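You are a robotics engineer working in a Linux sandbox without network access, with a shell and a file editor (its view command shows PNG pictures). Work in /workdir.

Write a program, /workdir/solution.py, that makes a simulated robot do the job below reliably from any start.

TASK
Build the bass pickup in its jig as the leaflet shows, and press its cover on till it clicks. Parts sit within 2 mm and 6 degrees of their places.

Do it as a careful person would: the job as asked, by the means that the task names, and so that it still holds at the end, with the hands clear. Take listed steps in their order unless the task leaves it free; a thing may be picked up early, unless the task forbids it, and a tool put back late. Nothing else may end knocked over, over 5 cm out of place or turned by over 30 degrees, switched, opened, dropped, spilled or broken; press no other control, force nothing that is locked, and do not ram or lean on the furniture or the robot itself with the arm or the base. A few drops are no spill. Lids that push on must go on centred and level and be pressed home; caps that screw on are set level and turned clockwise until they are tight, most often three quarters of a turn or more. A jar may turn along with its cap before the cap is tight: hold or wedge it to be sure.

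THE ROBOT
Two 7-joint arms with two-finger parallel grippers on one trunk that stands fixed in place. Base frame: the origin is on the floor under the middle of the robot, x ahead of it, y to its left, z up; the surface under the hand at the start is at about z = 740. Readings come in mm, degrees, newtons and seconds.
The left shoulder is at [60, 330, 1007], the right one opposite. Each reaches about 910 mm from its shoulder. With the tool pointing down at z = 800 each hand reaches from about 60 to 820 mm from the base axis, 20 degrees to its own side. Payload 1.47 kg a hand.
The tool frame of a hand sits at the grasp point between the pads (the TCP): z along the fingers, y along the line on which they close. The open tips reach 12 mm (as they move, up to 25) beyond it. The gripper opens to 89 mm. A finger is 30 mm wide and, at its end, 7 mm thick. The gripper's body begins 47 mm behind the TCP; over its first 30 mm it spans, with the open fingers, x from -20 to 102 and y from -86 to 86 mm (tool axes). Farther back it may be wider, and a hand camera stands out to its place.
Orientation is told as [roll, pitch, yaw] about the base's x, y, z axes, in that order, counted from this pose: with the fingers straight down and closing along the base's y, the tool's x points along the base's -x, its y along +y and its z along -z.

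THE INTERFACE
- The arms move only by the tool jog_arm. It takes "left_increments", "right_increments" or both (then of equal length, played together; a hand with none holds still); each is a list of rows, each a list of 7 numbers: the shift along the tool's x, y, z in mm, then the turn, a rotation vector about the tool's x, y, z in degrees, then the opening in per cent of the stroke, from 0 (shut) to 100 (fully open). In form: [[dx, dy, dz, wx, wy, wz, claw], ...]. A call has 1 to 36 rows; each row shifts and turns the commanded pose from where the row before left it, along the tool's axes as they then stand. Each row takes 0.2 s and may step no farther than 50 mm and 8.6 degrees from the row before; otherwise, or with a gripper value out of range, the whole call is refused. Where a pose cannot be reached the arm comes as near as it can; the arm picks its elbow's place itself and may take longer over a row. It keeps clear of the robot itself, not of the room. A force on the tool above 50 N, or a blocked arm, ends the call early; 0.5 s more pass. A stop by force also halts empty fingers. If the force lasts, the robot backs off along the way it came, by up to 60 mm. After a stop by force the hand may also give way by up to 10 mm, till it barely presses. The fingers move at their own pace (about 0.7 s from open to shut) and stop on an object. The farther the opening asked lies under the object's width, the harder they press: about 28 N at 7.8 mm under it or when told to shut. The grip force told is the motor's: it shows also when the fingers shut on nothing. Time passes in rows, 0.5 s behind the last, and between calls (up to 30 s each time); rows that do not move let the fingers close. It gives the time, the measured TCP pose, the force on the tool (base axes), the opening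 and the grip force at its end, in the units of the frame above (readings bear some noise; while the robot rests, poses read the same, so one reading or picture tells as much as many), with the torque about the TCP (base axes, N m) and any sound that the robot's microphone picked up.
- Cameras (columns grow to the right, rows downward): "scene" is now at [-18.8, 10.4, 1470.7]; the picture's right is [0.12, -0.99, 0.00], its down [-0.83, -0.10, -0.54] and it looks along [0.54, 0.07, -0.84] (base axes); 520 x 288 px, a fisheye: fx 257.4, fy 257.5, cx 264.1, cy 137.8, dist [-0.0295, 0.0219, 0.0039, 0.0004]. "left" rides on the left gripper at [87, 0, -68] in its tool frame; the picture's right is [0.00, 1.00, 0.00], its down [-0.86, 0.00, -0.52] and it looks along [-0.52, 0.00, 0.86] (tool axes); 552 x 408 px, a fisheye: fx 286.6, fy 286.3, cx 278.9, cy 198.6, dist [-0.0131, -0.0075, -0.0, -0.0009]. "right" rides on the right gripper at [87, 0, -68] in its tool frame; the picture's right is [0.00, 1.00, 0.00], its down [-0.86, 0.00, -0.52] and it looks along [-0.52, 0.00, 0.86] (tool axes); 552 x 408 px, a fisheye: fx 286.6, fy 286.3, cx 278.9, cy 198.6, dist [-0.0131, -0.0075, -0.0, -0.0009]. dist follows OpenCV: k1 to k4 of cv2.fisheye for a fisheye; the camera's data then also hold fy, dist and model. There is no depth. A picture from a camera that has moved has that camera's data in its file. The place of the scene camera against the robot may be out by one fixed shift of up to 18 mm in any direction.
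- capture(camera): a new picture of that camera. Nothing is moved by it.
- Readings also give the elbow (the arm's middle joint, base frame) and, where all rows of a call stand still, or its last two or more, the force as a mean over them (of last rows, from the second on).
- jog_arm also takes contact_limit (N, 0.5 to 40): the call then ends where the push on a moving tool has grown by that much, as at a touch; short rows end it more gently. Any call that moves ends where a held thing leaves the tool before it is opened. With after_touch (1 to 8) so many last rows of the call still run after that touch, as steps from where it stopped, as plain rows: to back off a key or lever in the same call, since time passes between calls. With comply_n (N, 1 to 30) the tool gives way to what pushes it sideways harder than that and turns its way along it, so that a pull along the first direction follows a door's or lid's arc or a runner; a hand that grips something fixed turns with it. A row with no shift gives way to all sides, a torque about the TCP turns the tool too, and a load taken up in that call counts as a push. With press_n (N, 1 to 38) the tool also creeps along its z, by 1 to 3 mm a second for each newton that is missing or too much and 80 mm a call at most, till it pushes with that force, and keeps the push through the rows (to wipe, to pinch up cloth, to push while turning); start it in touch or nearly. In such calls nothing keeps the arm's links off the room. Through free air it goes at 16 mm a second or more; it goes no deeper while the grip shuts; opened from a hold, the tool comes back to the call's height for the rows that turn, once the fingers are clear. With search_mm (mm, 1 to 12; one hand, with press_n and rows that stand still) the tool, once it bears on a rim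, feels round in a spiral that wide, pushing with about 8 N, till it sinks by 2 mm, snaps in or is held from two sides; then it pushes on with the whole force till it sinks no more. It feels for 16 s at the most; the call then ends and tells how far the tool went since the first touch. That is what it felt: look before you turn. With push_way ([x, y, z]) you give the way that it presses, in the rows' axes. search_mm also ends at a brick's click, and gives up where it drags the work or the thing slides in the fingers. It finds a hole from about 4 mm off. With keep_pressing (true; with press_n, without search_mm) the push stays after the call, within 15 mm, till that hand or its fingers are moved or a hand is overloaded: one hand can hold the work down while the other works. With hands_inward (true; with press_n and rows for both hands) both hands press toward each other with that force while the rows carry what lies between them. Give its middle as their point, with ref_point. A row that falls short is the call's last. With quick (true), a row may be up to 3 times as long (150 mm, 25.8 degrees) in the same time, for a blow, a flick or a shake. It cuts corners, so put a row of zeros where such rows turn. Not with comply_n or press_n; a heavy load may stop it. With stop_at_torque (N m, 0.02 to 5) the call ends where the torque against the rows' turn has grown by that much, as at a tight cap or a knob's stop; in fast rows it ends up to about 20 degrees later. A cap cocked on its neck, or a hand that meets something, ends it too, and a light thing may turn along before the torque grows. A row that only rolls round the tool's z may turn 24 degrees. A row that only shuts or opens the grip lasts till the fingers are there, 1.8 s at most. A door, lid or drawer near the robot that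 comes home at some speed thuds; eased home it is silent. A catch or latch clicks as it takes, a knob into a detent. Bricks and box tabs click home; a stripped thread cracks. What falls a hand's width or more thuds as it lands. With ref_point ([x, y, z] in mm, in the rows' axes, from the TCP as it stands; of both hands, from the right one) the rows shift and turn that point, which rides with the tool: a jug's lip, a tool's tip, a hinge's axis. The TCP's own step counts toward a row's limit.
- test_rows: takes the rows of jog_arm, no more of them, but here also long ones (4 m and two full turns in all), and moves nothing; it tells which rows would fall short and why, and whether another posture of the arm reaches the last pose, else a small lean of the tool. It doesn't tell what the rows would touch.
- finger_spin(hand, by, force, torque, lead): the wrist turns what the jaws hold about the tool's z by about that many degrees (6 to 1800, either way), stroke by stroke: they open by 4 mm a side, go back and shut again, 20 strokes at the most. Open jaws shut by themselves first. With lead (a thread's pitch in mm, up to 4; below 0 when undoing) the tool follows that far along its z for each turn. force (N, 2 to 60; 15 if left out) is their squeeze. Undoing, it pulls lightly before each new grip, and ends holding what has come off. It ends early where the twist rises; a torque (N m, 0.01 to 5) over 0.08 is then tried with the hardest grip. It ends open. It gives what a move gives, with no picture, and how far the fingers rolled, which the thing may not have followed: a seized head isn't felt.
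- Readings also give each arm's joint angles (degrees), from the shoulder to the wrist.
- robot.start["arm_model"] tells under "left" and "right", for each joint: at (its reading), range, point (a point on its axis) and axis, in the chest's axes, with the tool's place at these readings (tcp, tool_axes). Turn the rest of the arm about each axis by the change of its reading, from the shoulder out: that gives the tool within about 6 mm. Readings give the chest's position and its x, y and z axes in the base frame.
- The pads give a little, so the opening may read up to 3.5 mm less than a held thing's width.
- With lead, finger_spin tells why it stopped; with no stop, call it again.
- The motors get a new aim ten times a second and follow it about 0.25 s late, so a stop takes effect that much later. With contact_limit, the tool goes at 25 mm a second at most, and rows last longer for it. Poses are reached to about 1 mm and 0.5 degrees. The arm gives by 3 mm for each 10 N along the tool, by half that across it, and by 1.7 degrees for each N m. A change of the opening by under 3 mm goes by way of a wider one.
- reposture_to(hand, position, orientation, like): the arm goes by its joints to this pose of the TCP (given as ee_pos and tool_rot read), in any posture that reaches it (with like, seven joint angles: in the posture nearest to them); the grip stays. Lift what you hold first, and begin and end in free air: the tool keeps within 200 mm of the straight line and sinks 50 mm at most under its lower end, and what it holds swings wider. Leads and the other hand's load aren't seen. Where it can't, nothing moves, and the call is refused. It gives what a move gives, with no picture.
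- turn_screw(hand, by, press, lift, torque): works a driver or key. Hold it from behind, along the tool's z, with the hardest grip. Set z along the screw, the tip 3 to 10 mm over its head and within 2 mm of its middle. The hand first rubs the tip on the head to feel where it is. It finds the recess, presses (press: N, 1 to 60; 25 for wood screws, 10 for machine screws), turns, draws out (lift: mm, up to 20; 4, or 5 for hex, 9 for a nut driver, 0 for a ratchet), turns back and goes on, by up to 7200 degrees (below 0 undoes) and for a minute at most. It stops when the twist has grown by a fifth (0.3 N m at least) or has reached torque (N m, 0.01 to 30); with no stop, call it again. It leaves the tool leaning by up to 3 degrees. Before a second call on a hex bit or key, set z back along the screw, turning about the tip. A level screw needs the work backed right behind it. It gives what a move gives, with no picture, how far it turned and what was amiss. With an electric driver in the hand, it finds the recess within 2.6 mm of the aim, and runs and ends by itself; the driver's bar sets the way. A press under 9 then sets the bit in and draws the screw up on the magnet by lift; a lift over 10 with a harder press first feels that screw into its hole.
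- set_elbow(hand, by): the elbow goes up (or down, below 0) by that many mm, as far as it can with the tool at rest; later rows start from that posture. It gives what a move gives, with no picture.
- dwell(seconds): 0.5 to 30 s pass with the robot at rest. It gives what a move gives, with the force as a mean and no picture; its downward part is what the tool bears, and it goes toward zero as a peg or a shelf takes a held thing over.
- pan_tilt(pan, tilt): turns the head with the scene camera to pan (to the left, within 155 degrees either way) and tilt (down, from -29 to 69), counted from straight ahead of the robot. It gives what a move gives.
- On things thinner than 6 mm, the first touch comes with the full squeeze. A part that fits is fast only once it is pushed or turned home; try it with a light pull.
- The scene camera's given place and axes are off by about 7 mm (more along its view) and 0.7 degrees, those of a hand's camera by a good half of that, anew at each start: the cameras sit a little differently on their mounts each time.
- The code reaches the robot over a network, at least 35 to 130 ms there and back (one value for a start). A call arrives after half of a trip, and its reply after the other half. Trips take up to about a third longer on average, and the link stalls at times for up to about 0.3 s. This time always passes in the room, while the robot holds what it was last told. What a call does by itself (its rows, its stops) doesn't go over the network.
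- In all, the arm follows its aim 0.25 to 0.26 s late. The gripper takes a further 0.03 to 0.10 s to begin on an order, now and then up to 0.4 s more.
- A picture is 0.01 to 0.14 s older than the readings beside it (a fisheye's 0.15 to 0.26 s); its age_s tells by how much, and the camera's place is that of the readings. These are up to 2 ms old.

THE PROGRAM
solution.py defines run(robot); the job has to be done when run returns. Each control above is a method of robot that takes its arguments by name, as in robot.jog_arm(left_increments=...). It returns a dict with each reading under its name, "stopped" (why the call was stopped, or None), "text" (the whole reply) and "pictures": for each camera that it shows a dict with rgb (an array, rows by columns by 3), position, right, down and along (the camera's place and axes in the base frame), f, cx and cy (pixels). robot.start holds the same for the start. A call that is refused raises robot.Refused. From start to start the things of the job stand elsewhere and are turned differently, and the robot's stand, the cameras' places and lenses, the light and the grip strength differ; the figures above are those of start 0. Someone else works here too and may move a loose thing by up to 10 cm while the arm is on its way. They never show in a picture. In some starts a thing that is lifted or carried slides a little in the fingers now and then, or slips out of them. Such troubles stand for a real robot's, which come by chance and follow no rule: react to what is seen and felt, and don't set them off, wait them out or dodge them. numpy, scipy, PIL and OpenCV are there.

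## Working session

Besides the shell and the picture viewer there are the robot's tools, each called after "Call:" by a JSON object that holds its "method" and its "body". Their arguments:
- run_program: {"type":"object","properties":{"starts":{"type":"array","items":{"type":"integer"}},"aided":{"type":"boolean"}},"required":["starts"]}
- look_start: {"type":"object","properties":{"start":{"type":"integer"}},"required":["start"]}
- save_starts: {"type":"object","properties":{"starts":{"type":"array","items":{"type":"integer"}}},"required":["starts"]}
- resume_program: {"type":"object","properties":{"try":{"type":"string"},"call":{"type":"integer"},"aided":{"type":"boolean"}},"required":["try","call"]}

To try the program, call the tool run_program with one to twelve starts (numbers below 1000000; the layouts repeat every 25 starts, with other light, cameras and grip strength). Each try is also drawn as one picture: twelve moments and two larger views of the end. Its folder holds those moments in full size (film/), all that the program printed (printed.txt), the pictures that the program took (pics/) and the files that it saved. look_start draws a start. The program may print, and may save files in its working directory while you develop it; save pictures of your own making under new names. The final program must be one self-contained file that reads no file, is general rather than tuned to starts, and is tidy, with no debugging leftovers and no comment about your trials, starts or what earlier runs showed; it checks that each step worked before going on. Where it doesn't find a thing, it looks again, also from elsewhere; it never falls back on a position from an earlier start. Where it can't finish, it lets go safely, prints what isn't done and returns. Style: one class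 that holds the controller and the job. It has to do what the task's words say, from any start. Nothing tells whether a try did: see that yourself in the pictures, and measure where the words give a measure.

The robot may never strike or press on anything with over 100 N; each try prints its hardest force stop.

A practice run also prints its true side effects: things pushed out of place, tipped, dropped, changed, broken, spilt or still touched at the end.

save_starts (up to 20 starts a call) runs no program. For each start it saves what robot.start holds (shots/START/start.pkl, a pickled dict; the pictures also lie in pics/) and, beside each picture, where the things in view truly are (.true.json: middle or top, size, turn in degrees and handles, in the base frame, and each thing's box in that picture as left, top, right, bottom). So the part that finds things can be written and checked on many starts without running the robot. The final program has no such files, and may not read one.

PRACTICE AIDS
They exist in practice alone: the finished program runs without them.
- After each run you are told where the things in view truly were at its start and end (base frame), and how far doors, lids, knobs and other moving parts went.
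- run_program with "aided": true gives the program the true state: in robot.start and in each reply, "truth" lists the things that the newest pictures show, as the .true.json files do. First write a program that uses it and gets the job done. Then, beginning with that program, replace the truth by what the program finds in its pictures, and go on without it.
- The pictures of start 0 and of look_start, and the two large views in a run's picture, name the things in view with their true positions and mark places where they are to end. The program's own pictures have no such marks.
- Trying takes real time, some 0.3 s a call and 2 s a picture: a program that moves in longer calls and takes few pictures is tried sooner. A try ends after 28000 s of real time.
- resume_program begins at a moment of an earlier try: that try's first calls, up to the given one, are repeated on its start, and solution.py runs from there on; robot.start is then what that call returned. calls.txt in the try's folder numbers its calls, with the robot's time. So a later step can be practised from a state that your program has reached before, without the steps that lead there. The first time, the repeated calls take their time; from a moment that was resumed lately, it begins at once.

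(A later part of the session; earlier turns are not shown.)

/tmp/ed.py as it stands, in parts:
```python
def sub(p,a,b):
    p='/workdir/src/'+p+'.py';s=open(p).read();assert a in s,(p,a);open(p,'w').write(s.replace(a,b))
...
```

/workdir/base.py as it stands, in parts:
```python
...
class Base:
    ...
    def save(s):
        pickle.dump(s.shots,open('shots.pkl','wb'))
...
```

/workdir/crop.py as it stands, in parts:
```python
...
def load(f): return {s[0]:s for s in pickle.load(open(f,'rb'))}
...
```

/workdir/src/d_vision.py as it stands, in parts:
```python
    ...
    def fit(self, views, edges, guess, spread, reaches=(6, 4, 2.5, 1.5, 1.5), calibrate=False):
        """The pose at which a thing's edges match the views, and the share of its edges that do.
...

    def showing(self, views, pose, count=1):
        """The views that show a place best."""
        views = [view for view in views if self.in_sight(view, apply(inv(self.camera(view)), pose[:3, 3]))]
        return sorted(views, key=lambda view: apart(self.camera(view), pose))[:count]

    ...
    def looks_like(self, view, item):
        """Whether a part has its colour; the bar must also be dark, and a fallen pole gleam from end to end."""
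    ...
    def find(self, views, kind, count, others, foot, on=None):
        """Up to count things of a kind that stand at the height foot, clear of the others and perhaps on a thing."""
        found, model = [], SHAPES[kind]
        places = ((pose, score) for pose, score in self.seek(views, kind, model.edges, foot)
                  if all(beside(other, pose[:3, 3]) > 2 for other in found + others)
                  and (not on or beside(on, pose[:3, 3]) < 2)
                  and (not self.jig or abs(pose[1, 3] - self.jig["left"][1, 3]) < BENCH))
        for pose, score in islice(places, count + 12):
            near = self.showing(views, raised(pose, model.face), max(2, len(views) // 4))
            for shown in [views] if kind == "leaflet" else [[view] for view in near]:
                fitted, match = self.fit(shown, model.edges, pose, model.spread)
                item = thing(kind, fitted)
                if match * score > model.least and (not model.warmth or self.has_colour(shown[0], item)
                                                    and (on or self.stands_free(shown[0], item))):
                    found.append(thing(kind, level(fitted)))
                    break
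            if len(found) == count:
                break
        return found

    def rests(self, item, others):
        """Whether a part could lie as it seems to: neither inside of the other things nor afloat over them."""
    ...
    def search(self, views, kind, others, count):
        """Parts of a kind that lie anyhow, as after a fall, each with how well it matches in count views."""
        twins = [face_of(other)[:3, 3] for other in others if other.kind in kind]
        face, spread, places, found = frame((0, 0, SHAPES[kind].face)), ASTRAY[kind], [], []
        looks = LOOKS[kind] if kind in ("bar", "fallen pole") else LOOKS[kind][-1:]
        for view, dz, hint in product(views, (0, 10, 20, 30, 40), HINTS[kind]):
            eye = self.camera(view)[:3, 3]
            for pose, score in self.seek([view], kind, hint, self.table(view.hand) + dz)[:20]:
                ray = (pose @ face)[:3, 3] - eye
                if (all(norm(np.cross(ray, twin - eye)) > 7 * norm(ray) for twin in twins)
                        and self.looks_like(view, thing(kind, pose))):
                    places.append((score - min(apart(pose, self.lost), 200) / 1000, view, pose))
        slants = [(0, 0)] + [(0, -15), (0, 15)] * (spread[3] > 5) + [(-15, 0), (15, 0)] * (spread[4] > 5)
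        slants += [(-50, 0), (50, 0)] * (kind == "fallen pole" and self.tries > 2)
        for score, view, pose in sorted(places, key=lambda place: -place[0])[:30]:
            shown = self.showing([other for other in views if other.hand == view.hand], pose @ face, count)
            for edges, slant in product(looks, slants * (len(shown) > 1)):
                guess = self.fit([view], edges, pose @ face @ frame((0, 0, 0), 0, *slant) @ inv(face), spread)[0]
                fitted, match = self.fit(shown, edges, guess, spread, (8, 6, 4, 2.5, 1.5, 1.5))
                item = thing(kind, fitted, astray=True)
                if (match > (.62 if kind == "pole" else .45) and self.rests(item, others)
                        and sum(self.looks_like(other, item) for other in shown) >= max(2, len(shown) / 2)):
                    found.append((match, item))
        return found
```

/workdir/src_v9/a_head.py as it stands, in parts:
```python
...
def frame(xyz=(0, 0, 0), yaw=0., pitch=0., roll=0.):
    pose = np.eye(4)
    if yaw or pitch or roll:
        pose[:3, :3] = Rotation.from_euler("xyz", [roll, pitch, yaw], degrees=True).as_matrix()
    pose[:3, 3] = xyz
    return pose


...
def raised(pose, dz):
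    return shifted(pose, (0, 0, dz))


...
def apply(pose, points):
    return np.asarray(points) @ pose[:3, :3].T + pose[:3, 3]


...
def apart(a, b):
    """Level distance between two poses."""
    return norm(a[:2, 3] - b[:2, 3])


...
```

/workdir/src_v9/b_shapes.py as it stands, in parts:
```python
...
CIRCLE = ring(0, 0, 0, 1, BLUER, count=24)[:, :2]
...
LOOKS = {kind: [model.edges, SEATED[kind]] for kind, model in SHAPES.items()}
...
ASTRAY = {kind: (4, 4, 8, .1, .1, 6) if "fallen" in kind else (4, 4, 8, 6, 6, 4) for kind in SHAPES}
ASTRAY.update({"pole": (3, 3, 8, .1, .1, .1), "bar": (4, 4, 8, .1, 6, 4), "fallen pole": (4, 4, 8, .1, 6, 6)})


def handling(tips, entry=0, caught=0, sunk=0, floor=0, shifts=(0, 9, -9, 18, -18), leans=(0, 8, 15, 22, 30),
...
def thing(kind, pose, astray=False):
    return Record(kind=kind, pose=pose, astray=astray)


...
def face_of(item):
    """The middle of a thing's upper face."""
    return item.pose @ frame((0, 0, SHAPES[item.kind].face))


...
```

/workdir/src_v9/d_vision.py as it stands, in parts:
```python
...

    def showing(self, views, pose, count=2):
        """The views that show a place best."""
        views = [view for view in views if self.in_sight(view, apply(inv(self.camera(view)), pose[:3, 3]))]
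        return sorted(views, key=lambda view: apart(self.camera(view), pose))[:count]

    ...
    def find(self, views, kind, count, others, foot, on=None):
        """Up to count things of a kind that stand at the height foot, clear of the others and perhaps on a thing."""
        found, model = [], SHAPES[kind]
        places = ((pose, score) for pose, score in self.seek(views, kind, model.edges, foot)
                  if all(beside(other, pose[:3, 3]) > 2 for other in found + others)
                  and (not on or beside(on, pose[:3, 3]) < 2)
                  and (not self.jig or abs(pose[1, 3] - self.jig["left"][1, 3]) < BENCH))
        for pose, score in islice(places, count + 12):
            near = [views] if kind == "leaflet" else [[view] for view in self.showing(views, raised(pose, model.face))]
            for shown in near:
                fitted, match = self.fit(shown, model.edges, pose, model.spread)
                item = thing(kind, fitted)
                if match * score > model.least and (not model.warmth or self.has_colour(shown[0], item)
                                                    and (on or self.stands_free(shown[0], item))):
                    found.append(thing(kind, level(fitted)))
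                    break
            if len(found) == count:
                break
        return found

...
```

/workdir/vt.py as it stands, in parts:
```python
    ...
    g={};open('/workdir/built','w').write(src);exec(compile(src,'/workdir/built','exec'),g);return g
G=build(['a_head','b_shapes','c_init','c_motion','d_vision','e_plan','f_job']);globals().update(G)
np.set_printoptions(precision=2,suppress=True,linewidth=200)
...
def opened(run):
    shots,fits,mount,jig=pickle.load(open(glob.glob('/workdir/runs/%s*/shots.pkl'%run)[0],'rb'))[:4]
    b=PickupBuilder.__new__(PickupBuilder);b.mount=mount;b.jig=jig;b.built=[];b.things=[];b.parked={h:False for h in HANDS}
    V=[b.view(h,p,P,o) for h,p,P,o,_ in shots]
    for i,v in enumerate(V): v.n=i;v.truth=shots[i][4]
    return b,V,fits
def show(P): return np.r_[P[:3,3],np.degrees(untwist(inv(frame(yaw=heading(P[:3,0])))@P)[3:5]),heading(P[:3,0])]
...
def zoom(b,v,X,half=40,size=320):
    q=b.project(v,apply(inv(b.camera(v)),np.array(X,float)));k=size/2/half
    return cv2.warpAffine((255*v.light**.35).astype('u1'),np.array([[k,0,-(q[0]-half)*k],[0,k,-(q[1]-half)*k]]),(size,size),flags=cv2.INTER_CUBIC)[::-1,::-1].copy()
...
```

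Call:
{"method": "run_program", "body": {"starts": [200,201,202,203,204,205,207,209,211,212], "aided": true}}

```text
start 200: the program ran to its end; ended at 379 s after 233 calls; force stops 0; side effects: none; picture: runs/056_start200/film.png
truly, at the start (base frame, mm): pickup baseplate middle [588.0, 238.0, 750.0], turned -102.0 degrees; ferrite bar middle [541.0, 103.0, 757.0], turned -97.0 degrees; wound coil middle [603.0, 36.0, 746.0], turned -95.0 degrees; wound coil middle [699.0, 322.0, 746.0], turned 147.0 degrees; pole piece middle [491.0, 215.0, 752.0], turned 129.0 degrees; pole piece middle [683.0, 192.0, 752.0], turned 156.0 degrees; pole piece middle [575.0, -75.0, 752.0], turned 37.0 degrees; pole piece middle [759.0, 115.0, 752.0], turned -86.0 degrees; pole piece middle [503.0, -90.0, 752.0], turned 81.0 degrees; pole piece middle [671.0, 261.0, 752.0], turned 5.0 degrees; pole piece middle [558.0, -3.0, 752.0], turned 38.0 degrees; pole piece middle [592.0, 159.0, 752.0], turned 63.0 degrees; pickup cover middle [531.0, -176.0, 750.0], turned 173.0 degrees; magnet rest middle [541.0, 103.0, 747.0], turned -97.0 degrees; pole holder middle [685.0, -130.0, 747.0], turned -90.0 degrees
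truly, at the end (base frame, mm): pickup baseplate middle [588.0, 238.0, 750.0], turned -102.0 degrees; ferrite bar middle [541.0, 103.0, 757.0], turned -97.0 degrees; wound coil middle [603.0, 36.0, 746.0], turned -95.0 degrees; wound coil middle [699.0, 322.0, 746.0], turned 147.0 degrees; pole piece middle [686.0, 32.0, 771.0], turned 82.0 degrees; pole piece middle [683.0, 192.0, 752.0], turned 156.0 degrees; pole piece middle [575.0, -75.0, 752.0], turned 37.0 degrees; pole piece middle [759.0, 115.0, 752.0], turned -86.0 degrees; pole piece middle [503.0, -90.0, 752.0], turned 81.0 degrees; pole piece middle [671.0, 261.0, 752.0], turned 5.0 degrees; pole piece middle [558.0, -3.0, 752.0], turned 38.0 degrees; pole piece middle [592.0, 159.0, 752.0], turned 63.0 degrees; pickup cover middle [531.0, -176.0, 750.0], turned 173.0 degrees; pole holder middle [685.0, -130.0, 747.0], turned -90.0 degrees; magnet rest middle [541.0, 103.0, 747.0], turned -97.0 degrees; leaflet middle [923.0, 93.0, 873.0], turned -84.0 degrees
Setback: tipped
INSERTED tries 3
robot time 379.1 real 441

start 201: the program ran to its end; ended at 513 s after 322 calls; force stops 0; side effects: none; picture: runs/056_start201/film.png
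truly, at the start (base frame, mm): pickup baseplate middle [536.0, 199.0, 750.0], turned -108.0 degrees; ferrite bar middle [515.0, -15.0, 757.0], turned -90.0 degrees; wound coil middle [599.0, 104.0, 746.0], turned 18.0 degrees; wound coil middle [702.0, 105.0, 746.0], turned -91.0 degrees; pole piece middle [691.0, -394.0, 752.0], turned -159.0 degrees; pole piece middle [726.0, -375.0, 752.0], turned -150.0 degrees; pole piece middle [766.0, -276.0, 752.0], turned 74.0 degrees; pole piece middle [606.0, -268.0, 752.0], turned -78.0 degrees; pole piece middle [600.0, 43.0, 752.0], turned 117.0 degrees; pole piece middle [766.0, -186.0, 752.0], turned -128.0 degrees; pole piece middle [747.0, -72.0, 752.0], turned -82.0 degrees; pole piece middle [505.0, -360.0, 752.0], turned -45.0 degrees; pickup cover middle [515.0, -147.0, 750.0], turned -14.0 degrees; magnet rest middle [515.0, -15.0, 747.0], turned -90.0 degrees; pole holder middle [685.0, -230.0, 747.0], turned -90.0 degrees
truly, at the end (base frame, mm): pickup baseplate middle [536.0, 199.0, 750.0], turned -108.0 degrees; ferrite bar middle [515.0, -15.0, 757.0], turned -90.0 degrees; wound coil middle [599.0, 104.0, 746.0], turned 18.0 degrees; wound coil middle [702.0, 105.0, 746.0], turned -91.0 degrees; pole piece middle [691.0, -394.0, 752.0], turned -159.0 degrees; pole piece middle [726.0, -375.0, 752.0], turned -150.0 degrees; pole piece middle [766.0, -276.0, 752.0], turned 74.0 degrees; pole piece middle [606.0, -268.0, 752.0], turned -78.0 degrees; pole piece middle [688.0, -13.0, 771.0], turned 154.0 degrees; pole piece middle [766.0, -186.0, 752.0], turned -128.0 degrees; pole piece middle [747.0, -72.0, 752.0], turned -82.0 degrees; pole piece middle [640.0, -165.0, 752.0], turned 45.0 degrees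; pickup cover middle [515.0, -147.0, 750.0], turned -14.0 degrees; magnet rest middle [515.0, -15.0, 747.0], turned -90.0 degrees; pole holder middle [685.0, -230.0, 747.0], turned -90.0 degrees; leaflet middle [940.0, -86.0, 873.0], turned -78.0 degrees
Setback: tipped
INSERTED tries 4
robot time 512.9 real 682

start 202: the program ran to its end; ended at 777 s after 487 calls; force stops 0; side effects: none; picture: runs/056_start202/film.png
truly, at the start (base frame, mm): pickup baseplate middle [446.0, 225.0, 751.0], turned -139.0 degrees; ferrite bar middle [459.0, 71.0, 757.0], turned -105.0 degrees; wound coil middle [621.0, 312.0, 746.0], turned 33.0 degrees; wound coil middle [636.0, 205.0, 746.0], turned 55.0 degrees; pole piece middle [509.0, -151.0, 752.0], turned -92.0 degrees; pole piece middle [421.0, -22.0, 752.0], turned 12.0 degrees; pole piece middle [642.0, -77.0, 752.0], turned 169.0 degrees; pole piece middle [675.0, 88.0, 752.0], turned 153.0 degrees; pole piece middle [366.0, 147.0, 752.0], turned -79.0 degrees; pole piece middle [749.0, -172.0, 752.0], turned -42.0 degrees; pole piece middle [457.0, -48.0, 752.0], turned 25.0 degrees; pole piece middle [616.0, -239.0, 752.0], turned 37.0 degrees; pickup cover middle [416.0, -166.0, 750.0], turned -46.0 degrees; magnet rest middle [459.0, 71.0, 747.0], turned -105.0 degrees; pole holder middle [585.0, -130.0, 747.0], turned -90.0 degrees
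truly, at the end (base frame, mm): pickup baseplate middle [446.0, 225.0, 751.0], turned -139.0 degrees; ferrite bar middle [459.0, 71.0, 757.0], turned -105.0 degrees; wound coil middle [621.0, 312.0, 746.0], turned 33.0 degrees; wound coil middle [636.0, 205.0, 746.0], turned 55.0 degrees; pole piece middle [509.0, -151.0, 752.0], turned -92.0 degrees; pole piece middle [421.0, -22.0, 752.0], turned 12.0 degrees; pole piece middle [642.0, -77.0, 752.0], turned 169.0 degrees; pole piece middle [675.0, 88.0, 752.0], turned 153.0 degrees; pole piece middle [454.0, -91.0, 745.0], turned 58.0 degrees; pole piece middle [749.0, -172.0, 752.0], turned -42.0 degrees; pole piece middle [457.0, -48.0, 752.0], turned 25.0 degrees; pole piece middle [616.0, -239.0, 752.0], turned 37.0 degrees; pickup cover middle [416.0, -166.0, 750.0], turned -46.0 degrees; magnet rest middle [459.0, 71.0, 747.0], turned -105.0 degrees; pole holder middle [586.0, -130.0, 747.0], turned -91.0 degrees; leaflet middle [836.0, 94.0, 873.0], turned -97.0 degrees
Setback: tipped
Setback: stray not seen
Setback: the fingers missed the pole
STOP tries 5
robot time 777.1 real 957

start 203: the program ran to its end; ended at 360 s after 235 calls; force stops 0; side effects: none; picture: runs/056_start203/film.png
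truly, at the start (base frame, mm): pickup baseplate middle [518.0, 202.0, 750.0], turned 65.0 degrees; ferrite bar middle [441.0, 34.0, 757.0], turned -95.0 degrees; wound coil middle [661.0, 234.0, 746.0], turned 36.0 degrees; wound coil middle [651.0, 141.0, 746.0], turned 168.0 degrees; pole piece middle [506.0, 6.0, 752.0], turned 168.0 degrees; pole piece middle [474.0, -198.0, 752.0], turned 3.0 degrees; pole piece middle [582.0, -362.0, 752.0], turned -102.0 degrees; pole piece middle [697.0, -75.0, 752.0], turned -63.0 degrees; pole piece middle [569.0, -188.0, 752.0], turned -179.0 degrees; pole piece middle [543.0, 122.0, 752.0], turned 62.0 degrees; pole piece middle [524.0, -185.0, 752.0], turned -74.0 degrees; pickup cover middle [502.0, -103.0, 750.0], turned -126.0 degrees; magnet rest middle [441.0, 34.0, 747.0], turned -95.0 degrees; pole holder middle [635.0, -180.0, 747.0], turned -90.0 degrees
truly, at the end (base frame, mm): pickup baseplate middle [518.0, 202.0, 750.0], turned 65.0 degrees; ferrite bar middle [441.0, 34.0, 757.0], turned -95.0 degrees; wound coil middle [661.0, 234.0, 746.0], turned 36.0 degrees; wound coil middle [651.0, 141.0, 746.0], turned 168.0 degrees; pole piece middle [506.0, 6.0, 752.0], turned 168.0 degrees; pole piece middle [612.0, -11.0, 764.0], turned -54.0 degrees; pole piece middle [582.0, -362.0, 752.0], turned -102.0 degrees; pole piece middle [697.0, -75.0, 752.0], turned -63.0 degrees; pole piece middle [569.0, -188.0, 752.0], turned -179.0 degrees; pole piece middle [543.0, 122.0, 752.0], turned 62.0 degrees; pole piece middle [524.0, -185.0, 752.0], turned -74.0 degrees; pole piece middle [681.0, 24.0, 752.0], turned -37.0 degrees; pickup cover middle [502.0, -103.0, 750.0], turned -126.0 degrees; pole holder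 middle [635.0, -180.0, 747.0], turned -90.0 degrees; magnet rest middle [441.0, 34.0, 747.0], turned -95.0 degrees; leaflet middle [885.0, 14.0, 873.0], turned -89.0 degrees
Setback: tipped
INSERTED tries 3
robot time 359.9 real 460

start 204: the program ran to its end; ended at 277 s after 182 calls; force stops 0; side effects: none; picture: runs/056_start204/film.png
truly, at the start (base frame, mm): pickup baseplate middle [508.0, 157.0, 751.0], turned -170.0 degrees; ferrite bar middle [517.0, -23.0, 757.0], turned -96.0 degrees; wound coil middle [617.0, 221.0, 746.0], turned 131.0 degrees; wound coil middle [740.0, 186.0, 746.0], turned -146.0 degrees; pole piece middle [587.0, 18.0, 752.0], turned 63.0 degrees; pole piece middle [592.0, 111.0, 752.0], turned -75.0 degrees; pole piece middle [602.0, -303.0, 752.0], turned -123.0 degrees; pole piece middle [632.0, -303.0, 752.0], turned 95.0 degrees; pole piece middle [496.0, 67.0, 752.0], turned 124.0 degrees; pole piece middle [582.0, -264.0, 752.0], turned 27.0 degrees; pole piece middle [521.0, -222.0, 752.0], turned -114.0 degrees; pole piece middle [451.0, -79.0, 752.0], turned 68.0 degrees; pickup cover middle [570.0, -142.0, 750.0], turned -143.0 degrees; magnet rest middle [517.0, -23.0, 747.0], turned -96.0 degrees; pole holder middle [685.0, -180.0, 747.0], turned -90.0 degrees
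truly, at the end (base frame, mm): pickup baseplate middle [508.0, 157.0, 751.0], turned -170.0 degrees; ferrite bar middle [517.0, -23.0, 757.0], turned -96.0 degrees; wound coil middle [617.0, 221.0, 746.0], turned 131.0 degrees; wound coil middle [740.0, 186.0, 746.0], turned -146.0 degrees; pole piece middle [587.0, 18.0, 752.0], turned 63.0 degrees; pole piece middle [592.0, 111.0, 752.0], turned -75.0 degrees; pole piece middle [602.0, -303.0, 752.0], turned -123.0 degrees; pole piece middle [632.0, -303.0, 752.0], turned 95.0 degrees; pole piece middle [496.0, 67.0, 752.0], turned 124.0 degrees; pole piece middle [582.0, -264.0, 752.0], turned 27.0 degrees; pole piece middle [521.0, -222.0, 752.0], turned -114.0 degrees; pole piece middle [664.0, 38.0, 771.0], turned 95.0 degrees; pickup cover middle [570.0, -142.0, 750.0], turned -143.0 degrees; magnet rest middle [517.0, -23.0, 747.0], turned -96.0 degrees; pole holder middle [685.0, -180.0, 747.0], turned -90.0 degrees; leaflet middle [939.0, -4.0, 873.0], turned -77.0 degrees
Setback: matmul: Input operand 1 does not have enough dimensions (has 0, gufunc core with signature (n?,k),(k,m?)->(n?,m?) requires 1)
INSERTED tries 2
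robot time 276.6 real 302

start 205: the program ran to its end; ended at 600 s after 372 calls; force stops 0; side effects: none; picture: runs/056_start205/film.png
truly, at the start (base frame, mm): pickup baseplate middle [461.0, 280.0, 750.0], turned 66.0 degrees; ferrite bar middle [464.0, 36.0, 757.0], turned -89.0 degrees; wound coil middle [546.0, 7.0, 746.0], turned 101.0 degrees; wound coil middle [515.0, 171.0, 746.0], turned 153.0 degrees; pole piece middle [551.0, -90.0, 752.0], turned 75.0 degrees; pole piece middle [444.0, -73.0, 752.0], turned -171.0 degrees; pole piece middle [531.0, -118.0, 752.0], turned -20.0 degrees; pole piece middle [615.0, -241.0, 752.0], turned -62.0 degrees; pole piece middle [505.0, 115.0, 752.0], turned 55.0 degrees; pole piece middle [742.0, -193.0, 752.0], turned 35.0 degrees; pole piece middle [706.0, -99.0, 752.0], turned 30.0 degrees; pole piece middle [670.0, -227.0, 752.0], turned 21.0 degrees; pickup cover middle [542.0, -229.0, 750.0], turned -93.0 degrees; magnet rest middle [464.0, 36.0, 747.0], turned -89.0 degrees; pole holder middle [635.0, -130.0, 747.0], turned -90.0 degrees
truly, at the end (base frame, mm): pickup baseplate middle [461.0, 280.0, 750.0], turned 66.0 degrees; ferrite bar middle [464.0, 36.0, 757.0], turned -89.0 degrees; wound coil middle [546.0, 7.0, 746.0], turned 101.0 degrees; wound coil middle [515.0, 171.0, 746.0], turned 153.0 degrees; pole piece middle [551.0, -90.0, 752.0], turned 75.0 degrees; pole piece middle [590.0, -133.0, 752.0], turned 138.0 degrees; pole piece middle [531.0, -118.0, 752.0], turned -20.0 degrees; pole piece middle [615.0, -241.0, 752.0], turned -62.0 degrees; pole piece middle [637.0, 89.0, 771.0], turned 48.0 degrees; pole piece middle [706.0, -99.0, 752.0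], turned 30.0 degrees; pole piece middle [670.0, -227.0, 752.0], turned 21.0 degrees; pickup cover middle [542.0, -229.0, 750.0], turned -93.0 degrees; magnet rest middle [464.0, 36.0, 747.0], turned -89.0 degrees; pole holder middle [635.0, -130.0, 747.0], turned -90.0 degrees; leaflet middle [894.0, 13.0, 873.0], turned -91.0 degrees; tuning machine middle [705.0, -574.0, 758.0], turned -90.0 degrees
Setback: tipped
Setback: stray not seen
Setback: the fingers missed the fallen pole
INSERTED tries 5
robot time 600.1 real 783

start 207: the program ran to its end; ended at 354 s after 238 calls; force stops 0; side effects: none; picture: runs/056_start207/film.png
truly, at the start (base frame, mm): pickup baseplate middle [421.0, 377.0, 750.0], turned 120.0 degrees; ferrite bar middle [471.0, 85.0, 757.0], turned -83.0 degrees; wound coil middle [536.0, 277.0, 746.0], turned 161.0 degrees; wound coil middle [455.0, 222.0, 746.0], turned 100.0 degrees; pole piece middle [469.0, -29.0, 752.0], turned 4.0 degrees; pole piece middle [547.0, 23.0, 752.0], turned -122.0 degrees; pole piece middle [662.0, -146.0, 752.0], turned -28.0 degrees; pole piece middle [641.0, -230.0, 752.0], turned 33.0 degrees; pole piece middle [502.0, -120.0, 752.0], turned 23.0 degrees; pole piece middle [399.0, 36.0, 752.0], turned -151.0 degrees; pole piece middle [661.0, -38.0, 752.0], turned -101.0 degrees; pickup cover middle [428.0, -178.0, 750.0], turned 84.0 degrees; magnet rest middle [471.0, 85.0, 747.0], turned -83.0 degrees; pole holder middle [585.0, -80.0, 747.0], turned -90.0 degrees; leaflet middle [802.0, 101.0, 873.0], turned -94.0 degrees
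truly, at the end (base frame, mm): pickup baseplate middle [421.0, 377.0, 750.0], turned 120.0 degrees; ferrite bar middle [471.0, 85.0, 757.0], turned -83.0 degrees; wound coil middle [536.0, 277.0, 746.0], turned 161.0 degrees; wound coil middle [455.0, 222.0, 746.0], turned 100.0 degrees; pole piece middle [469.0, -29.0, 752.0], turned 4.0 degrees; pole piece middle [547.0, 23.0, 752.0], turned -122.0 degrees; pole piece middle [662.0, -146.0, 752.0], turned -28.0 degrees; pole piece middle [641.0, -230.0, 752.0], turned 33.0 degrees; pole piece middle [624.0, 95.0, 752.0], turned -132.0 degrees; pole piece middle [502.0, -120.0, 752.0], turned 23.0 degrees; pole piece middle [436.0, 5.0, 752.0], turned 78.0 degrees; pole piece middle [661.0, -38.0, 752.0], turned -101.0 degrees; pickup cover middle [428.0, -178.0, 750.0], turned 84.0 degrees; pole holder middle [585.0, -78.0, 747.0], turned -90.0 degrees; magnet rest middle [471.0, 85.0, 747.0], turned -83.0 degrees; leaflet middle [802.0, 101.0, 873.0], turned -94.0 degrees
Setback: tipped
ALL STAND tries 4
robot time 354.0 real 423

start 209: the program ran to its end; ended at 752 s after 475 calls; force stops 0; side effects: none; picture: runs/056_start209/film.png
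truly, at the start (base frame, mm): pickup baseplate middle [763.0, 191.0, 751.0], turned 95.0 degrees; ferrite bar middle [541.0, 116.0, 757.0], turned -88.0 degrees; wound coil middle [552.0, 224.0, 746.0], turned -63.0 degrees; wound coil middle [678.0, 325.0, 746.0], turned 13.0 degrees; pole piece middle [616.0, -40.0, 752.0], turned -25.0 degrees; pole piece middle [698.0, -210.0, 752.0], turned 152.0 degrees; pole piece middle [577.0, -125.0, 752.0], turned -109.0 degrees; pole piece middle [476.0, 66.0, 752.0], turned -150.0 degrees; pole piece middle [527.0, -106.0, 752.0], turned -122.0 degrees; pole piece middle [595.0, 97.0, 752.0], turned -7.0 degrees; pole piece middle [613.0, 62.0, 752.0], turned -104.0 degrees; pickup cover middle [518.0, -13.0, 750.0], turned 110.0 degrees; magnet rest middle [541.0, 116.0, 747.0], turned -88.0 degrees
truly, at the end (base frame, mm): pickup baseplate middle [763.0, 191.0, 751.0], turned 95.0 degrees; ferrite bar middle [541.0, 116.0, 757.0], turned -88.0 degrees; wound coil middle [552.0, 224.0, 746.0], turned -63.0 degrees; wound coil middle [678.0, 325.0, 746.0], turned 13.0 degrees; pole piece middle [616.0, -40.0, 752.0], turned -25.0 degrees; pole piece middle [698.0, -210.0, 752.0], turned 152.0 degrees; pole piece middle [577.0, -125.0, 752.0], turned -109.0 degrees; pole piece middle [698.0, 2.0, 752.0], turned -126.0 degrees; pole piece middle [737.0, 99.0, 752.0], turned 177.0 degrees; pole piece middle [527.0, -106.0, 752.0], turned -122.0 degrees; pole piece middle [595.0, 97.0, 752.0], turned -7.0 degrees; pole piece middle [613.0, 62.0, 752.0], turned -104.0 degrees; pickup cover middle [518.0, -13.0, 750.0], turned 110.0 degrees; pole holder middle [685.0, -80.0, 747.0], turned -90.0 degrees; magnet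 rest middle [541.0, 116.0, 747.0], turned -88.0 degrees; leaflet middle [917.0, 127.0, 873.0], turned -92.0 degrees
Setback: tipped
Setback: stray not seen
Setback: stray not seen
Setback: stray not seen
Setback: stray not seen
STOP tries 7
robot time 751.9 real 952

start 211: the program ran to its end; ended at 321 s after 206 calls; force stops 0; side effects: none; picture: runs/056_start211/film.png
truly, at the start (base frame, mm): pickup baseplate middle [492.0, 27.0, 750.0], turned -95.0 degrees; ferrite bar middle [522.0, -136.0, 757.0], turned -93.0 degrees; wound coil middle [521.0, 174.0, 746.0], turned -112.0 degrees; wound coil middle [710.0, 202.0, 746.0], turned 62.0 degrees; pole piece middle [711.0, -407.0, 752.0], turned -52.0 degrees; pole piece middle [509.0, -54.0, 752.0], turned -111.0 degrees; pole piece middle [541.0, -270.0, 752.0], turned -80.0 degrees; pole piece middle [471.0, -167.0, 752.0], turned 160.0 degrees; pole piece middle [564.0, 85.0, 752.0], turned 124.0 degrees; pole piece middle [645.0, 56.0, 752.0], turned 65.0 degrees; pole piece middle [503.0, -272.0, 752.0], turned 159.0 degrees; pole piece middle [718.0, -4.0, 752.0], turned 100.0 degrees; pickup cover middle [534.0, -370.0, 750.0], turned 175.0 degrees; magnet rest middle [522.0, -136.0, 747.0], turned -93.0 degrees; pole holder middle [635.0, -230.0, 747.0], turned -90.0 degrees
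truly, at the end (base frame, mm): pickup baseplate middle [492.0, 27.0, 750.0], turned -95.0 degrees; ferrite bar middle [522.0, -136.0, 757.0], turned -93.0 degrees; wound coil middle [521.0, 174.0, 746.0], turned -112.0 degrees; wound coil middle [710.0, 202.0, 746.0], turned 62.0 degrees; pole piece middle [509.0, -54.0, 752.0], turned -111.0 degrees; pole piece middle [541.0, -270.0, 752.0], turned -80.0 degrees; pole piece middle [613.0, -11.0, 771.0], turned 179.0 degrees; pole piece middle [645.0, 56.0, 752.0], turned 65.0 degrees; pole piece middle [503.0, -272.0, 752.0], turned 159.0 degrees; pole piece middle [718.0, -4.0, 752.0], turned 100.0 degrees; pickup cover middle [534.0, -370.0, 750.0], turned 175.0 degrees; magnet rest middle [522.0, -136.0, 747.0], turned -93.0 degrees; pole holder middle [635.0, -230.0, 747.0], turned -90.0 degrees; leaflet middle [888.0, -12.0, 873.0], turned -95.0 degrees
Setback: matmul: Input operand 1 does not have enough dimensions (has 0, gufunc core with signature (n?,k),(k,m?)->(n?,m?) requires 1)
INSERTED tries 2
robot time 321.3 real 373

start 212: the program ran to its end; ended at 336 s after 208 calls; force stops 0; side effects: none; picture: runs/056_start212/film.png
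truly, at the start (base frame, mm): pickup baseplate middle [482.0, 97.0, 750.0], turned 16.0 degrees; ferrite bar middle [485.0, -90.0, 757.0], turned -90.0 degrees; wound coil middle [628.0, 93.0, 746.0], turned -51.0 degrees; wound coil middle [738.0, 168.0, 746.0], turned 85.0 degrees; pole piece middle [537.0, 0.0, 752.0], turned 105.0 degrees; pole piece middle [539.0, -73.0, 752.0], turned -29.0 degrees; pole piece middle [728.0, -29.0, 752.0], turned 80.0 degrees; pole piece middle [694.0, -335.0, 752.0], turned -86.0 degrees; pole piece middle [668.0, 13.0, 752.0], turned 125.0 degrees; pole piece middle [528.0, -342.0, 752.0], turned 137.0 degrees; pole piece middle [505.0, -406.0, 752.0], turned -112.0 degrees; pole piece middle [710.0, -205.0, 752.0], turned -54.0 degrees; pickup cover middle [512.0, -215.0, 750.0], turned -56.0 degrees; magnet rest middle [485.0, -90.0, 747.0], turned -90.0 degrees; pole holder middle [635.0, -280.0, 747.0], turned -90.0 degrees
truly, at the end (base frame, mm): pickup baseplate middle [482.0, 97.0, 750.0], turned 16.0 degrees; ferrite bar middle [485.0, -90.0, 757.0], turned -90.0 degrees; wound coil middle [628.0, 93.0, 746.0], turned -51.0 degrees; wound coil middle [738.0, 168.0, 746.0], turned 85.0 degrees; pole piece middle [537.0, 0.0, 752.0], turned 105.0 degrees; pole piece middle [539.0, -73.0, 752.0], turned -29.0 degrees; pole piece middle [728.0, -29.0, 752.0], turned 80.0 degrees; pole piece middle [694.0, -335.0, 752.0], turned -86.0 degrees; pole piece middle [668.0, 13.0, 752.0], turned 125.0 degrees; pole piece middle [528.0, -342.0, 752.0], turned 137.0 degrees; pole piece middle [636.0, -118.0, 771.0], turned -175.0 degrees; pole piece middle [710.0, -205.0, 752.0], turned -54.0 degrees; pickup cover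 middle [512.0, -215.0, 750.0], turned -56.0 degrees; pole holder middle [635.0, -280.0, 747.0], turned -90.0 degrees; magnet rest middle [485.0, -90.0, 747.0], turned -90.0 degrees; leaflet middle [862.0, -124.0, 873.0], turned -85.0 degrees
Setback: tipped
INSERTED tries 3
robot time 336.0 real 399
```

```bash
cd /workdir; cp final_v3.py solution.py; for s in 200 201 202 203 205 207 209 212; do echo "== $s"; grep -E "INJECT|NEW|search|SETBACK|-> find_stray|shut|sweep|slide <|put_down|SLID" runs/056_start$s/log.txt | grep -v -E "t [0-9]+$" | sed -n '2,22p' | cut -c1-150 | tr -s ' '; done
```

```text
== 200
 156.2 ~~ NEW pole piece [670.00, -40.00, 752.00] 143.00 0 jog_arm [671. -40. 780.8]
 160.7 ~~ NEW pole piece [670.00, -48.00, 752.00] 149.00 36 jog_arm [669.8 -59.2 785.2]
 165.8 ~~ INJECT [670.68 -38.95 739.69 0. 0. 89.89]
 276.4 search fallen pole [37, 38, 39] t 13 0.61 [667.89 -51.27 751.16 16.34 53.67 84.32]
 276.4 search pole [21, 22, 23] t 3 0.72 [ 407.25 -110.66 741.57 0. -0. -0. ]
 276.4 search fallen pole [21, 22, 23] t 19 0.82 [668.2 -49.74 753.76 8.98 56.06 82.09]
 338.2 -> find_stray [<kind=pole pose=[ 670.38 -40.77 744.09 -12.02 33.82 -117.16] astray=True>]
 360.9 shut 9.40 27.30
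== 201
 157.6 ~~ NEW pole piece [633.00, -168.00, 752.00] 45.00 0 jog_arm [ 632.4 -168.6 780.2]
 161.7 ~~ NEW pole piece [640.00, -165.00, 752.00] 45.00 35 jog_arm [ 652. -168.9 785.4]
 164.5 ~~ INJECT [ 633.57 -167.94 740.01 0. 0. 179.35]
 268.4 search fallen pole [37, 38, 39] t 9 0.54 [636.34 -19.99 759.26 -0.69 2.88 90.44]
 268.4 search pole [21, 22, 23] t 3 0.67 [ 395.27 -124.56 736.75 0. -0. -0. ]
 323.3 -> find_stray [<kind=fallen pole pose=[636.34 -19.99 759.26 -0.69 2.88 90.44] astray=True>]
 323.3 sweep <kind=fallen pole pose=[636.34 -19.99 759.26 -0.69 2.88 90.44] astray=True>
 323.3 -> sweep False [ 652. -168.9 785.4 179.7 0. 89.6]
 323.3 slide <kind=fallen pole pose=[636.34 -19.99 759.26 -0.69 2.88 90.44] astray=True> [[641.34 -19.99 758.6 0. 0. 90.44], [646.34 -19
 351.0 shut 0.00 23.00
 461.7 search fallen pole [63, 64, 65] t 5 0.45 [510.97 6.74 748.34 0.9 4.54 92.21]
 461.7 -> find_stray [<kind=fallen pole pose=[510.97 6.74 748.34 0.9 4.54 92.21] astray=True>]
 495.7 shut 9.60 27.70
== 202
 151.6 ~~ NEW pole piece [530.00, -92.00, 752.00] -139.00 0 jog_arm [529.9 -92.6 779.2]
 155.7 ~~ NEW pole piece [539.00, -90.00, 752.00] -133.00 42 jog_arm [549.5 -92.5 784.2]
 158.4 ~~ INJECT [530.17 -91.88 739.7 0. 0. 179.91]
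 265.2 -> find_stray []
 392.8 search pole [57, 58, 59] t 1 0.62 [545.66 -89.1 737.55 -0. 0. -0. ]
 392.8 search fallen pole [57, 58, 59] t 4 0.66 [534.33 80.14 757.65 0.95 1.22 90.94]
 392.8 search fallen pole [41, 42, 43] t 15 0.55 [538.52 31.33 761.19 2.74 -30.49 19.16]
 448.5 search pole [61, 62, 63] t 1 0.73 [546.19 -89.58 737.54 0. 0. 0. ]
 448.5 search fallen pole [61, 62, 63] t 3 0.47 [439.09 205.93 749.45 -11.32 -42.67 122. ]
 448.5 -> find_stray [<kind=pole pose=[546.19 -89.58 740.07 0. 0. 0. ] astray=True>]
 466.8 ~~ NEW pole piece [467.00, -148.00, 745.00] -161.00 90 jog_arm [543.8 -87. 782.6]
 466.8 shut 0.00 22.70
 468.2 ~~ NEW pole piece [457.00, -151.00, 745.00] 19.00 90 jog_arm [543.8 -87. 782.6]
 468.2 SETBACK in take the fingers missed the pole
 575.6 search fallen pole [83, 84, 85] t 9 0.66 [ 455.86 -149.61 740.75 0.9 -7.59 104.84]
 575.6 search fallen pole [67, 68, 69] t 14 0.81 [ 457.49 -152.06 738.68 -0.34 12.11 108.42]
 634.2 search fallen pole [87, 88, 89] t 10 0.60 [ 456.61 -151.04 739.55 2.66 -2.76 108.89]
 634.2 -> find_stray [<kind=fallen pole pose=[ 455.86 -149.61 740.75 0.9 -7.59 104.84] astray=True>]
 668.4 shut 24.80 27.90
 669.5 put_down [-28.5 11.5 2. 0. 0. 0. ]
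 681.0 ~~ NEW pole piece [454.00, -91.00, 745.00] 58.00 90 jog_arm [461.4 -75.6 768.8]
== 203
 149.1 ~~ NEW pole piece [636.00, -89.00, 752.00] 62.00 0 jog_arm [636.1 -89.3 780.1]
 153.2 ~~ NEW pole piece [636.00, -97.00, 752.00] 55.00 37 jog_arm [ 634.9 -108.4 783.6]
 156.9 ~~ INJECT [635.73 -88.32 739.54 0. 0. 89.71]
 262.2 search fallen pole [37, 38, 39] t 7 0.54 [ 637.01 -100.97 750.5 -0.18 49.38 89.73]
 262.2 search pole [21, 22, 23] t 2 0.67 [ 367.1 -148.96 736.3 0. -0. -0. ]
 262.2 search fallen pole [21, 22, 23] t 37 0.77 [ 635.59 -101.51 749.11 7.04 50.3 94.79]
 318.5 -> find_stray [<kind=pole pose=[637.04 -89.56 744.48 0.15 40.62 -90.02] astray=True>]
 342.4 shut 9.50 27.60
 358.4 ~~ NEW pole piece [612.00, -11.00, 764.00] -54.00 90 jog_arm [647.7 -12.8 811.4]
== 205
 156.5 ~~ NEW pole piece [582.00, -133.00, 752.00] 144.00 0 jog_arm [ 582.1 -133.8 779.8]
 160.7 ~~ NEW pole piece [590.00, -133.00, 752.00] 138.00 37 jog_arm [ 601.2 -134.4 784.5]
 163.6 ~~ INJECT [ 581.76 -133.87 739.46 0. 0. 179.78]
 275.1 search pole [21, 22, 23] t 5 0.71 [ 596.45 -132.75 740.01 -0. -0. 0. ]
 275.1 -> find_stray []
 401.8 search fallen pole [57, 58, 59] t 3 0.49 [588.13 21.42 765.62 0.22 4.99 90.87]
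 401.8 search pole [41, 42, 43] t 1 0.75 [ 596.24 -132.8 739.63 -0. 0. -0. ]
 401.8 -> find_stray [<kind=fallen pole pose=[588.13 21.42 765.62 0.22 4.99 90.87] astray=True>]
 439.5 shut 0.00 22.40
 440.9 SETBACK in take the fingers missed the fallen pole
 544.9 search fallen pole [79, 80, 81] t 4 0.51 [455.97 18.03 742.52 0.97 -8.83 85.12]
 544.9 -> find_stray [<kind=fallen pole pose=[455.97 18.03 742.52 0.97 -8.83 85.12] astray=True>]
 584.3 shut 9.50 27.70
== 207
 154.1 ~~ NEW pole piece [563.00, -169.00, 752.00] -104.00 0 jog_arm [ 562.7 -169.9 778. ]
 158.4 ~~ NEW pole piece [588.00, -182.00, 745.00] 118.00 90 jog_arm [ 564. -149.9 782.9]
 159.8 ~~ NEW pole piece [589.00, -185.00, 745.00] -62.00 90 jog_arm [ 563. -149.4 791.5]
 160.9 ~~ INJECT [ 563.73 -170.26 739.49 0. 0. -90.16]
 266.2 search fallen pole [37, 38, 39] t 20 0.79 [ 590.02 -184.72 740.74 -0.75 0.53 28.65]
 266.2 -> find_stray [<kind=fallen pole pose=[ 590.02 -184.72 740.12 0. 0. 28.65] astray=True>]
 295.0 shut 9.60 27.70
 305.5 put_down [-28.5 11.5 2. 0. 0. 0. ]
 316.7 ~~ NEW pole piece [436.00, 5.00, 752.00] 78.00 180 jog_arm [441.3 24.3 771.8]
== 209
 149.4 ~~ NEW pole piece [697.00, 8.00, 752.00] -121.00 0 jog_arm [696.6 8.7 780.4]
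 153.6 ~~ NEW pole piece [698.00, 2.00, 752.00] -126.00 31 jog_arm [696.3 -11.5 785.9]
 157.3 ~~ INJECT [697.11 8.65 739.6 0. 0. 89.86]
 266.2 search pole [21, 22, 23] t 3 0.65 [697.76 -3.45 741.63 0. -0. -0. ]
 266.2 search fallen pole [21, 22, 23] t 34 0.66 [698.72 2.35 757.27 12.29 58.84 106.36]
 266.2 -> find_stray []
 390.2 search fallen pole [41, 42, 43] t 17 0.62 [697.98 -0.4 753.71 12.4 55.54 101.4 ]
 390.2 -> find_stray []
 511.4 search pole [61, 62, 63] t 2 0.65 [697.58 -3.4 740.94 0. 0. 0. ]
 511.4 search fallen pole [61, 62, 63] t 15 0.66 [697.88 -1.23 751.03 7.62 50.2 100.6 ]
 511.4 -> find_stray []
 637.7 search pole [81, 82, 83] t 1 0.62 [432.48 -27.43 740.18 -0. -0. 0. ]
 637.7 search fallen pole [81, 82, 83] t 11 0.72 [697.89 -0.26 753.64 14.57 56.83 104.35]
 695.1 -> find_stray []
== 212
 159.2 ~~ NEW pole piece [652.00, -189.00, 752.00] -96.00 0 jog_arm [ 650.2 -189.6 780.1]
 163.6 ~~ NEW pole piece [653.00, -197.00, 752.00] -100.00 38 jog_arm [ 650.1 -209.1 785.2]
 166.4 ~~ INJECT [ 652.13 -189.63 739.14 0. 0. 89.95]
 275.5 search fallen pole [37, 38, 39] t 12 0.59 [ 652.56 -200.57 749.15 5.06 50.45 97.02]
 275.5 search fallen pole [21, 22, 23] t 18 0.62 [ 652.13 -201.55 748.45 5.52 49.93 97.63]
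 275.5 -> find_stray [<kind=pole pose=[ 651.63 -189.32 742.9 -4.27 39.28 -89.99] astray=True>]
 318.6 shut 9.20 21.10
```

```bash
cd /workdir; cut -c1-190 se3.txt
```

```text
Traceback (most recent call last):
  File "/workdir/se.py", line 33, in <module>
    cs=cases(sys.argv[1],int(sys.argv[2]),sys.argv[3].split(','),int(sys.argv[4]))
  File "/workdir/se.py", line 6, in cases
    run=d.split('/')[-1];st=pickle.load(open(d+'/shots.pkl','rb'))[4];seen=set();n={}
                                        ~~~~^^^^^^^^^^^^^^^^^^^^^
FileNotFoundError: [Errno 2] No such file or directory: '/workdir/runs/002_start0/shots.pkl'
```

```bash
cd /workdir; cat > d12.py <<'E'
from vt import *
from PIL import Image
ims=[]
for run,c,yaw,t in (('056_start201',(640,-165,752),180,35),('056_start202',(539,-90,752),180,42),('056_start205',(590,-133,752),180,37),('056_start209',(698,2,752),90,31)):
    b,V,F=opened(run);b.tries=3
    st=pickle.load(open('runs/%s/shots.pkl'%run,'rb'))[4]
    P=frame(c,yaw,90-t)@frame((0,0,-4.75));n=0
    for kind,ns,others,count,lost in st:
        if kind!='fallen pole' or len(ns)>4: continue
        views=[V[i] for i in ns];shown=b.showing(views,P,4)
        if len(shown)<2 or ns[0]>66: continue
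        o=[thing(k,p) for k,p in others]
        if n==0: ims.append(np.hstack(([zoom(b,v,c,35,240) for v in views]*2)[:4]))
        n+=1
        for e in LOOKS[kind]:
            Q,m=b.fit(shown,e,P,ASTRAY[kind],(8,6,4,2.5,1.5,1.5));it=thing(kind,Q,True)
            print(run,ns,show(Q),round(m,2),b.rests(it,o),[bool(b.looks_like(v,it)) for v in shown])
Image.fromarray(np.vstack(ims)).save('v/lean2.png')
E
python3 d12.py
```

```text
056_start201 [37, 38, 39, 40] [ 644.83 -165.47  749.72    8.22   56.42 -169.16] 0.37 True [True, False, False, False]
056_start201 [37, 38, 39, 40] [ 645.16 -165.33  750.83   19.53   50.76 -154.  ] 0.45 True [True, False, False, False]
056_start201 [63, 64, 65, 66] [ 643.32 -168.04  750.12   -2.46   49.93  176.7 ] 0.62 True [False, False]
056_start201 [63, 64, 65, 66] [ 643.17 -166.86  751.12   -4.21   50.72  174.33] 0.5 True [False, False]
056_start202 [37, 38, 39, 40] [ 543.64  -90.    750.14    5.02   46.72 -172.79] 0.36 True [True, False, False, True]
056_start202 [37, 38, 39, 40] [ 543.63  -92.12  747.45   12.52   49.02 -162.24] 0.32 True [True, False, False, True]
056_start202 [57, 58, 59, 60] [ 543.22  -90.69  749.04    7.2    50.49 -169.84] 0.44 True [True, False, False, False]
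056_start202 [57, 58, 59, 60] [ 543.06  -89.81  748.13    1.04   49.62 -178.52] 0.25 True [True, False, False, False]
056_start202 [61, 62, 63, 64] [ 540.37  -91.83  746.83    2.11   39.4  -176.89] 0.45 True [False, False]
056_start202 [61, 62, 63, 64] [ 544.36  -88.46  754.73    8.35   38.93 -167.46] 0.33 True [False, False]
056_start205 [37, 38, 39, 40] [ 594.69 -133.72  749.71   -0.48   56.51  179.37] 0.52 True [False, False, False, False]
056_start205 [37, 38, 39, 40] [ 594.69 -133.72  748.7    -5.25   55.42  172.98] 0.34 True [False, False, False, False]
056_start205 [57, 58, 59, 60] [ 594.78 -133.82  748.11   -3.19   55.61  175.77] 0.46 True [False, False, True, False]
056_start205 [57, 58, 59, 60] [ 594.82 -132.87  749.78   -9.72   54.2   166.96] 0.38 True [False, False, False, False]
056_start209 [37, 38, 39, 40] [697.85  -1.79 750.44   0.49  55.49  90.64] 0.44 True [False, True, False, False]
056_start209 [37, 38, 39, 40] [697.89  -1.88 750.24  -1.35  55.37  88.28] 0.36 True [False, True, False, False]
056_start209 [57, 58, 59, 60] [697.78  -3.27 750.96   5.72  62.72  97.29] 0.52 True [False, False, False, False]
056_start209 [57, 58, 59, 60] [697.68  -1.73 751.9    7.77  51.74 100.1 ] 0.39 True [False, True, False, False]
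```

View /workdir/v/lean2.png

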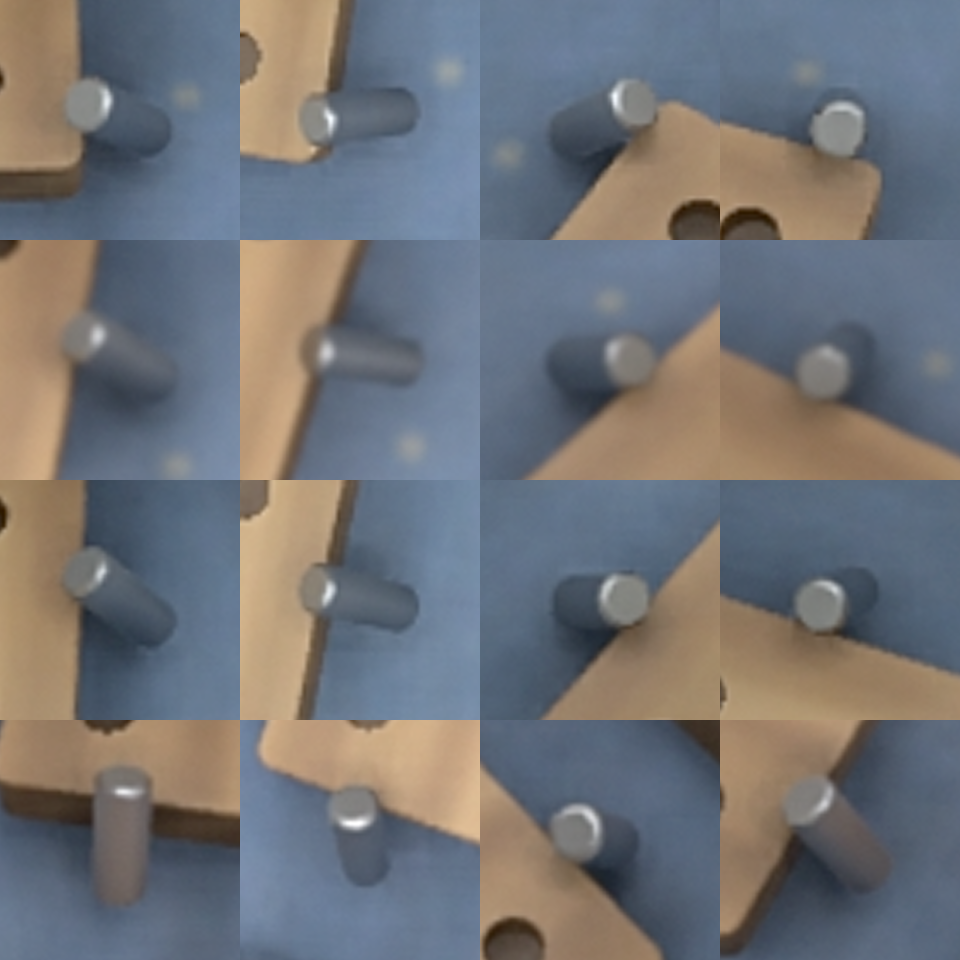

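```bash
cd /workdir; cp src_v9/d_vision.py src_v9/e_plan.py src/; python3 - <<'E'
from ed import sub
sub('d_vision','''            near = [views] if kind == "leaflet" else [[view] for view in self.showing(views, raised(pose, model.face))]
            for shown in near:''','''            near = self.showing(views, raised(pose, model.face), max(2, len(views) // 4))
            for shown in [views] if kind == "leaflet" else [[view] for view in near]:''')
sub('d_vision','def showing(self, views, pose, count=2):','def showing(self, views, pose, count=1):')
sub('d_vision','''        for score, view, pose in sorted(places''','''        postures = list(product(looks, slants, [spread]))
        if kind == "pole" and self.tries > 2:
            postures += product(LOOKS[kind][:2], 35 * CIRCLE[::3], [LEANING])
        for score, view, pose in sorted(places''')
sub('d_vision','''            for edges, slant in product(looks, slants * (len(shown) > 1)):''','''            for edges, slant, spread in postures * (len(shown) > 1):''')
sub('b_shapes','''"fallen pole": (4, 4, 8, .1, 6, 6)})
''','''"fallen pole": (4, 4, 8, .1, 6, 6)})
LEANING = (5, 5, 8, 8, 8, .1)         # and that of a pole that leans on something
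''')
E
cat > d13.py <<'E'
from vt import *
from multiprocessing import Pool
cv2.setNumThreads(1)
def one(a):
    run,c,yaw,t=a;b,V,F=opened(run);b.tries=3;b.chance=np.random.default_rng(0);out=''
    st=pickle.load(open('runs/%s/shots.pkl'%run,'rb'))[4];axis=frame(yaw=yaw,pitch=-t)[:3,2];n=0
    for kind,ns,others,count,lost in st:
        if kind!='pole' or n>2 or len(ns)>4 and n>1: continue
        n+=1;views=[V[i] for i in ns];o=[thing(k,p) for k,p in others];b.lost=lost;t0=time.time()
        r=sorted(b.search(views,kind,o,count),key=lambda e:-e[0]);u=[]
        for m,i in r:
            if all(apart(face_of(i),face_of(j))>6 for _,j in u): u.append((m,i))
        out+='%s v%d n%d %ds '%(run,ns[0],len(ns),time.time()-t0)+' | '.join('%.2f d%.1f a%.0f'%(m,norm(apply(i.pose,(0,0,12))-c),np.degrees(np.arccos(i.pose[:3,2]@axis))) for m,i in u[:3])+'\n'
    return out
A=(('056_start201',(640,-165,752),180,35),('056_start202',(539,-90,752),180,42),('056_start205',(590,-133,752),180,37),('056_start209',(698,2,752),90,31),
('056_start200',(670,-48,752),90,36),('056_start203',(636,-97,752),90,37),('056_start212',(653,-197,752),90,38),('055_start211',(608,-147,752),90,39))
with Pool(2) as p:
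    for s in p.imap(one,A): print(s,end='',flush=True)
E
OMP_NUM_THREADS=1 timeout 200 python3 d13.py
```

```text
056_start201 v37 n4 13s 
056_start201 v21 n16 8s 0.68 d0.8 a11 | 0.67 d248.1 a35
056_start201 v41 n4 11s 
056_start202 v37 n4 11s 
056_start202 v21 n16 8s 
056_start202 v57 n4 11s 0.62 d7.2 a42
056_start205 v37 n4 12s 
056_start205 v21 n16 9s 0.73 d1.1 a2
056_start205 v57 n4 12s 0.74 d1.2 a2
056_start209 v37 n4 8s 
056_start209 v21 n16 8s 0.78 d1.4 a4
056_start209 v57 n4 10s 
056_start200 v37 n4 12s 
056_start200 v21 n16 8s 0.72 d270.1 a36 | 0.62 d181.3 a12 | 0.62 d49.9 a86
056_start200 v41 n4 12s 
056_start203 v37 n4 6s 
056_start203 v21 n16 9s 0.72 d0.6 a5 | 0.67 d273.9 a37
056_start203 v41 n4 12s 
056_start212 v37 n4 10s 
056_start212 v21 n16 10s 0.80 d0.8 a5
055_start211 v37 n4 13s 
055_start211 v21 n16 9s 0.73 d243.6 a39
055_start211 v41 n4 8s 
```

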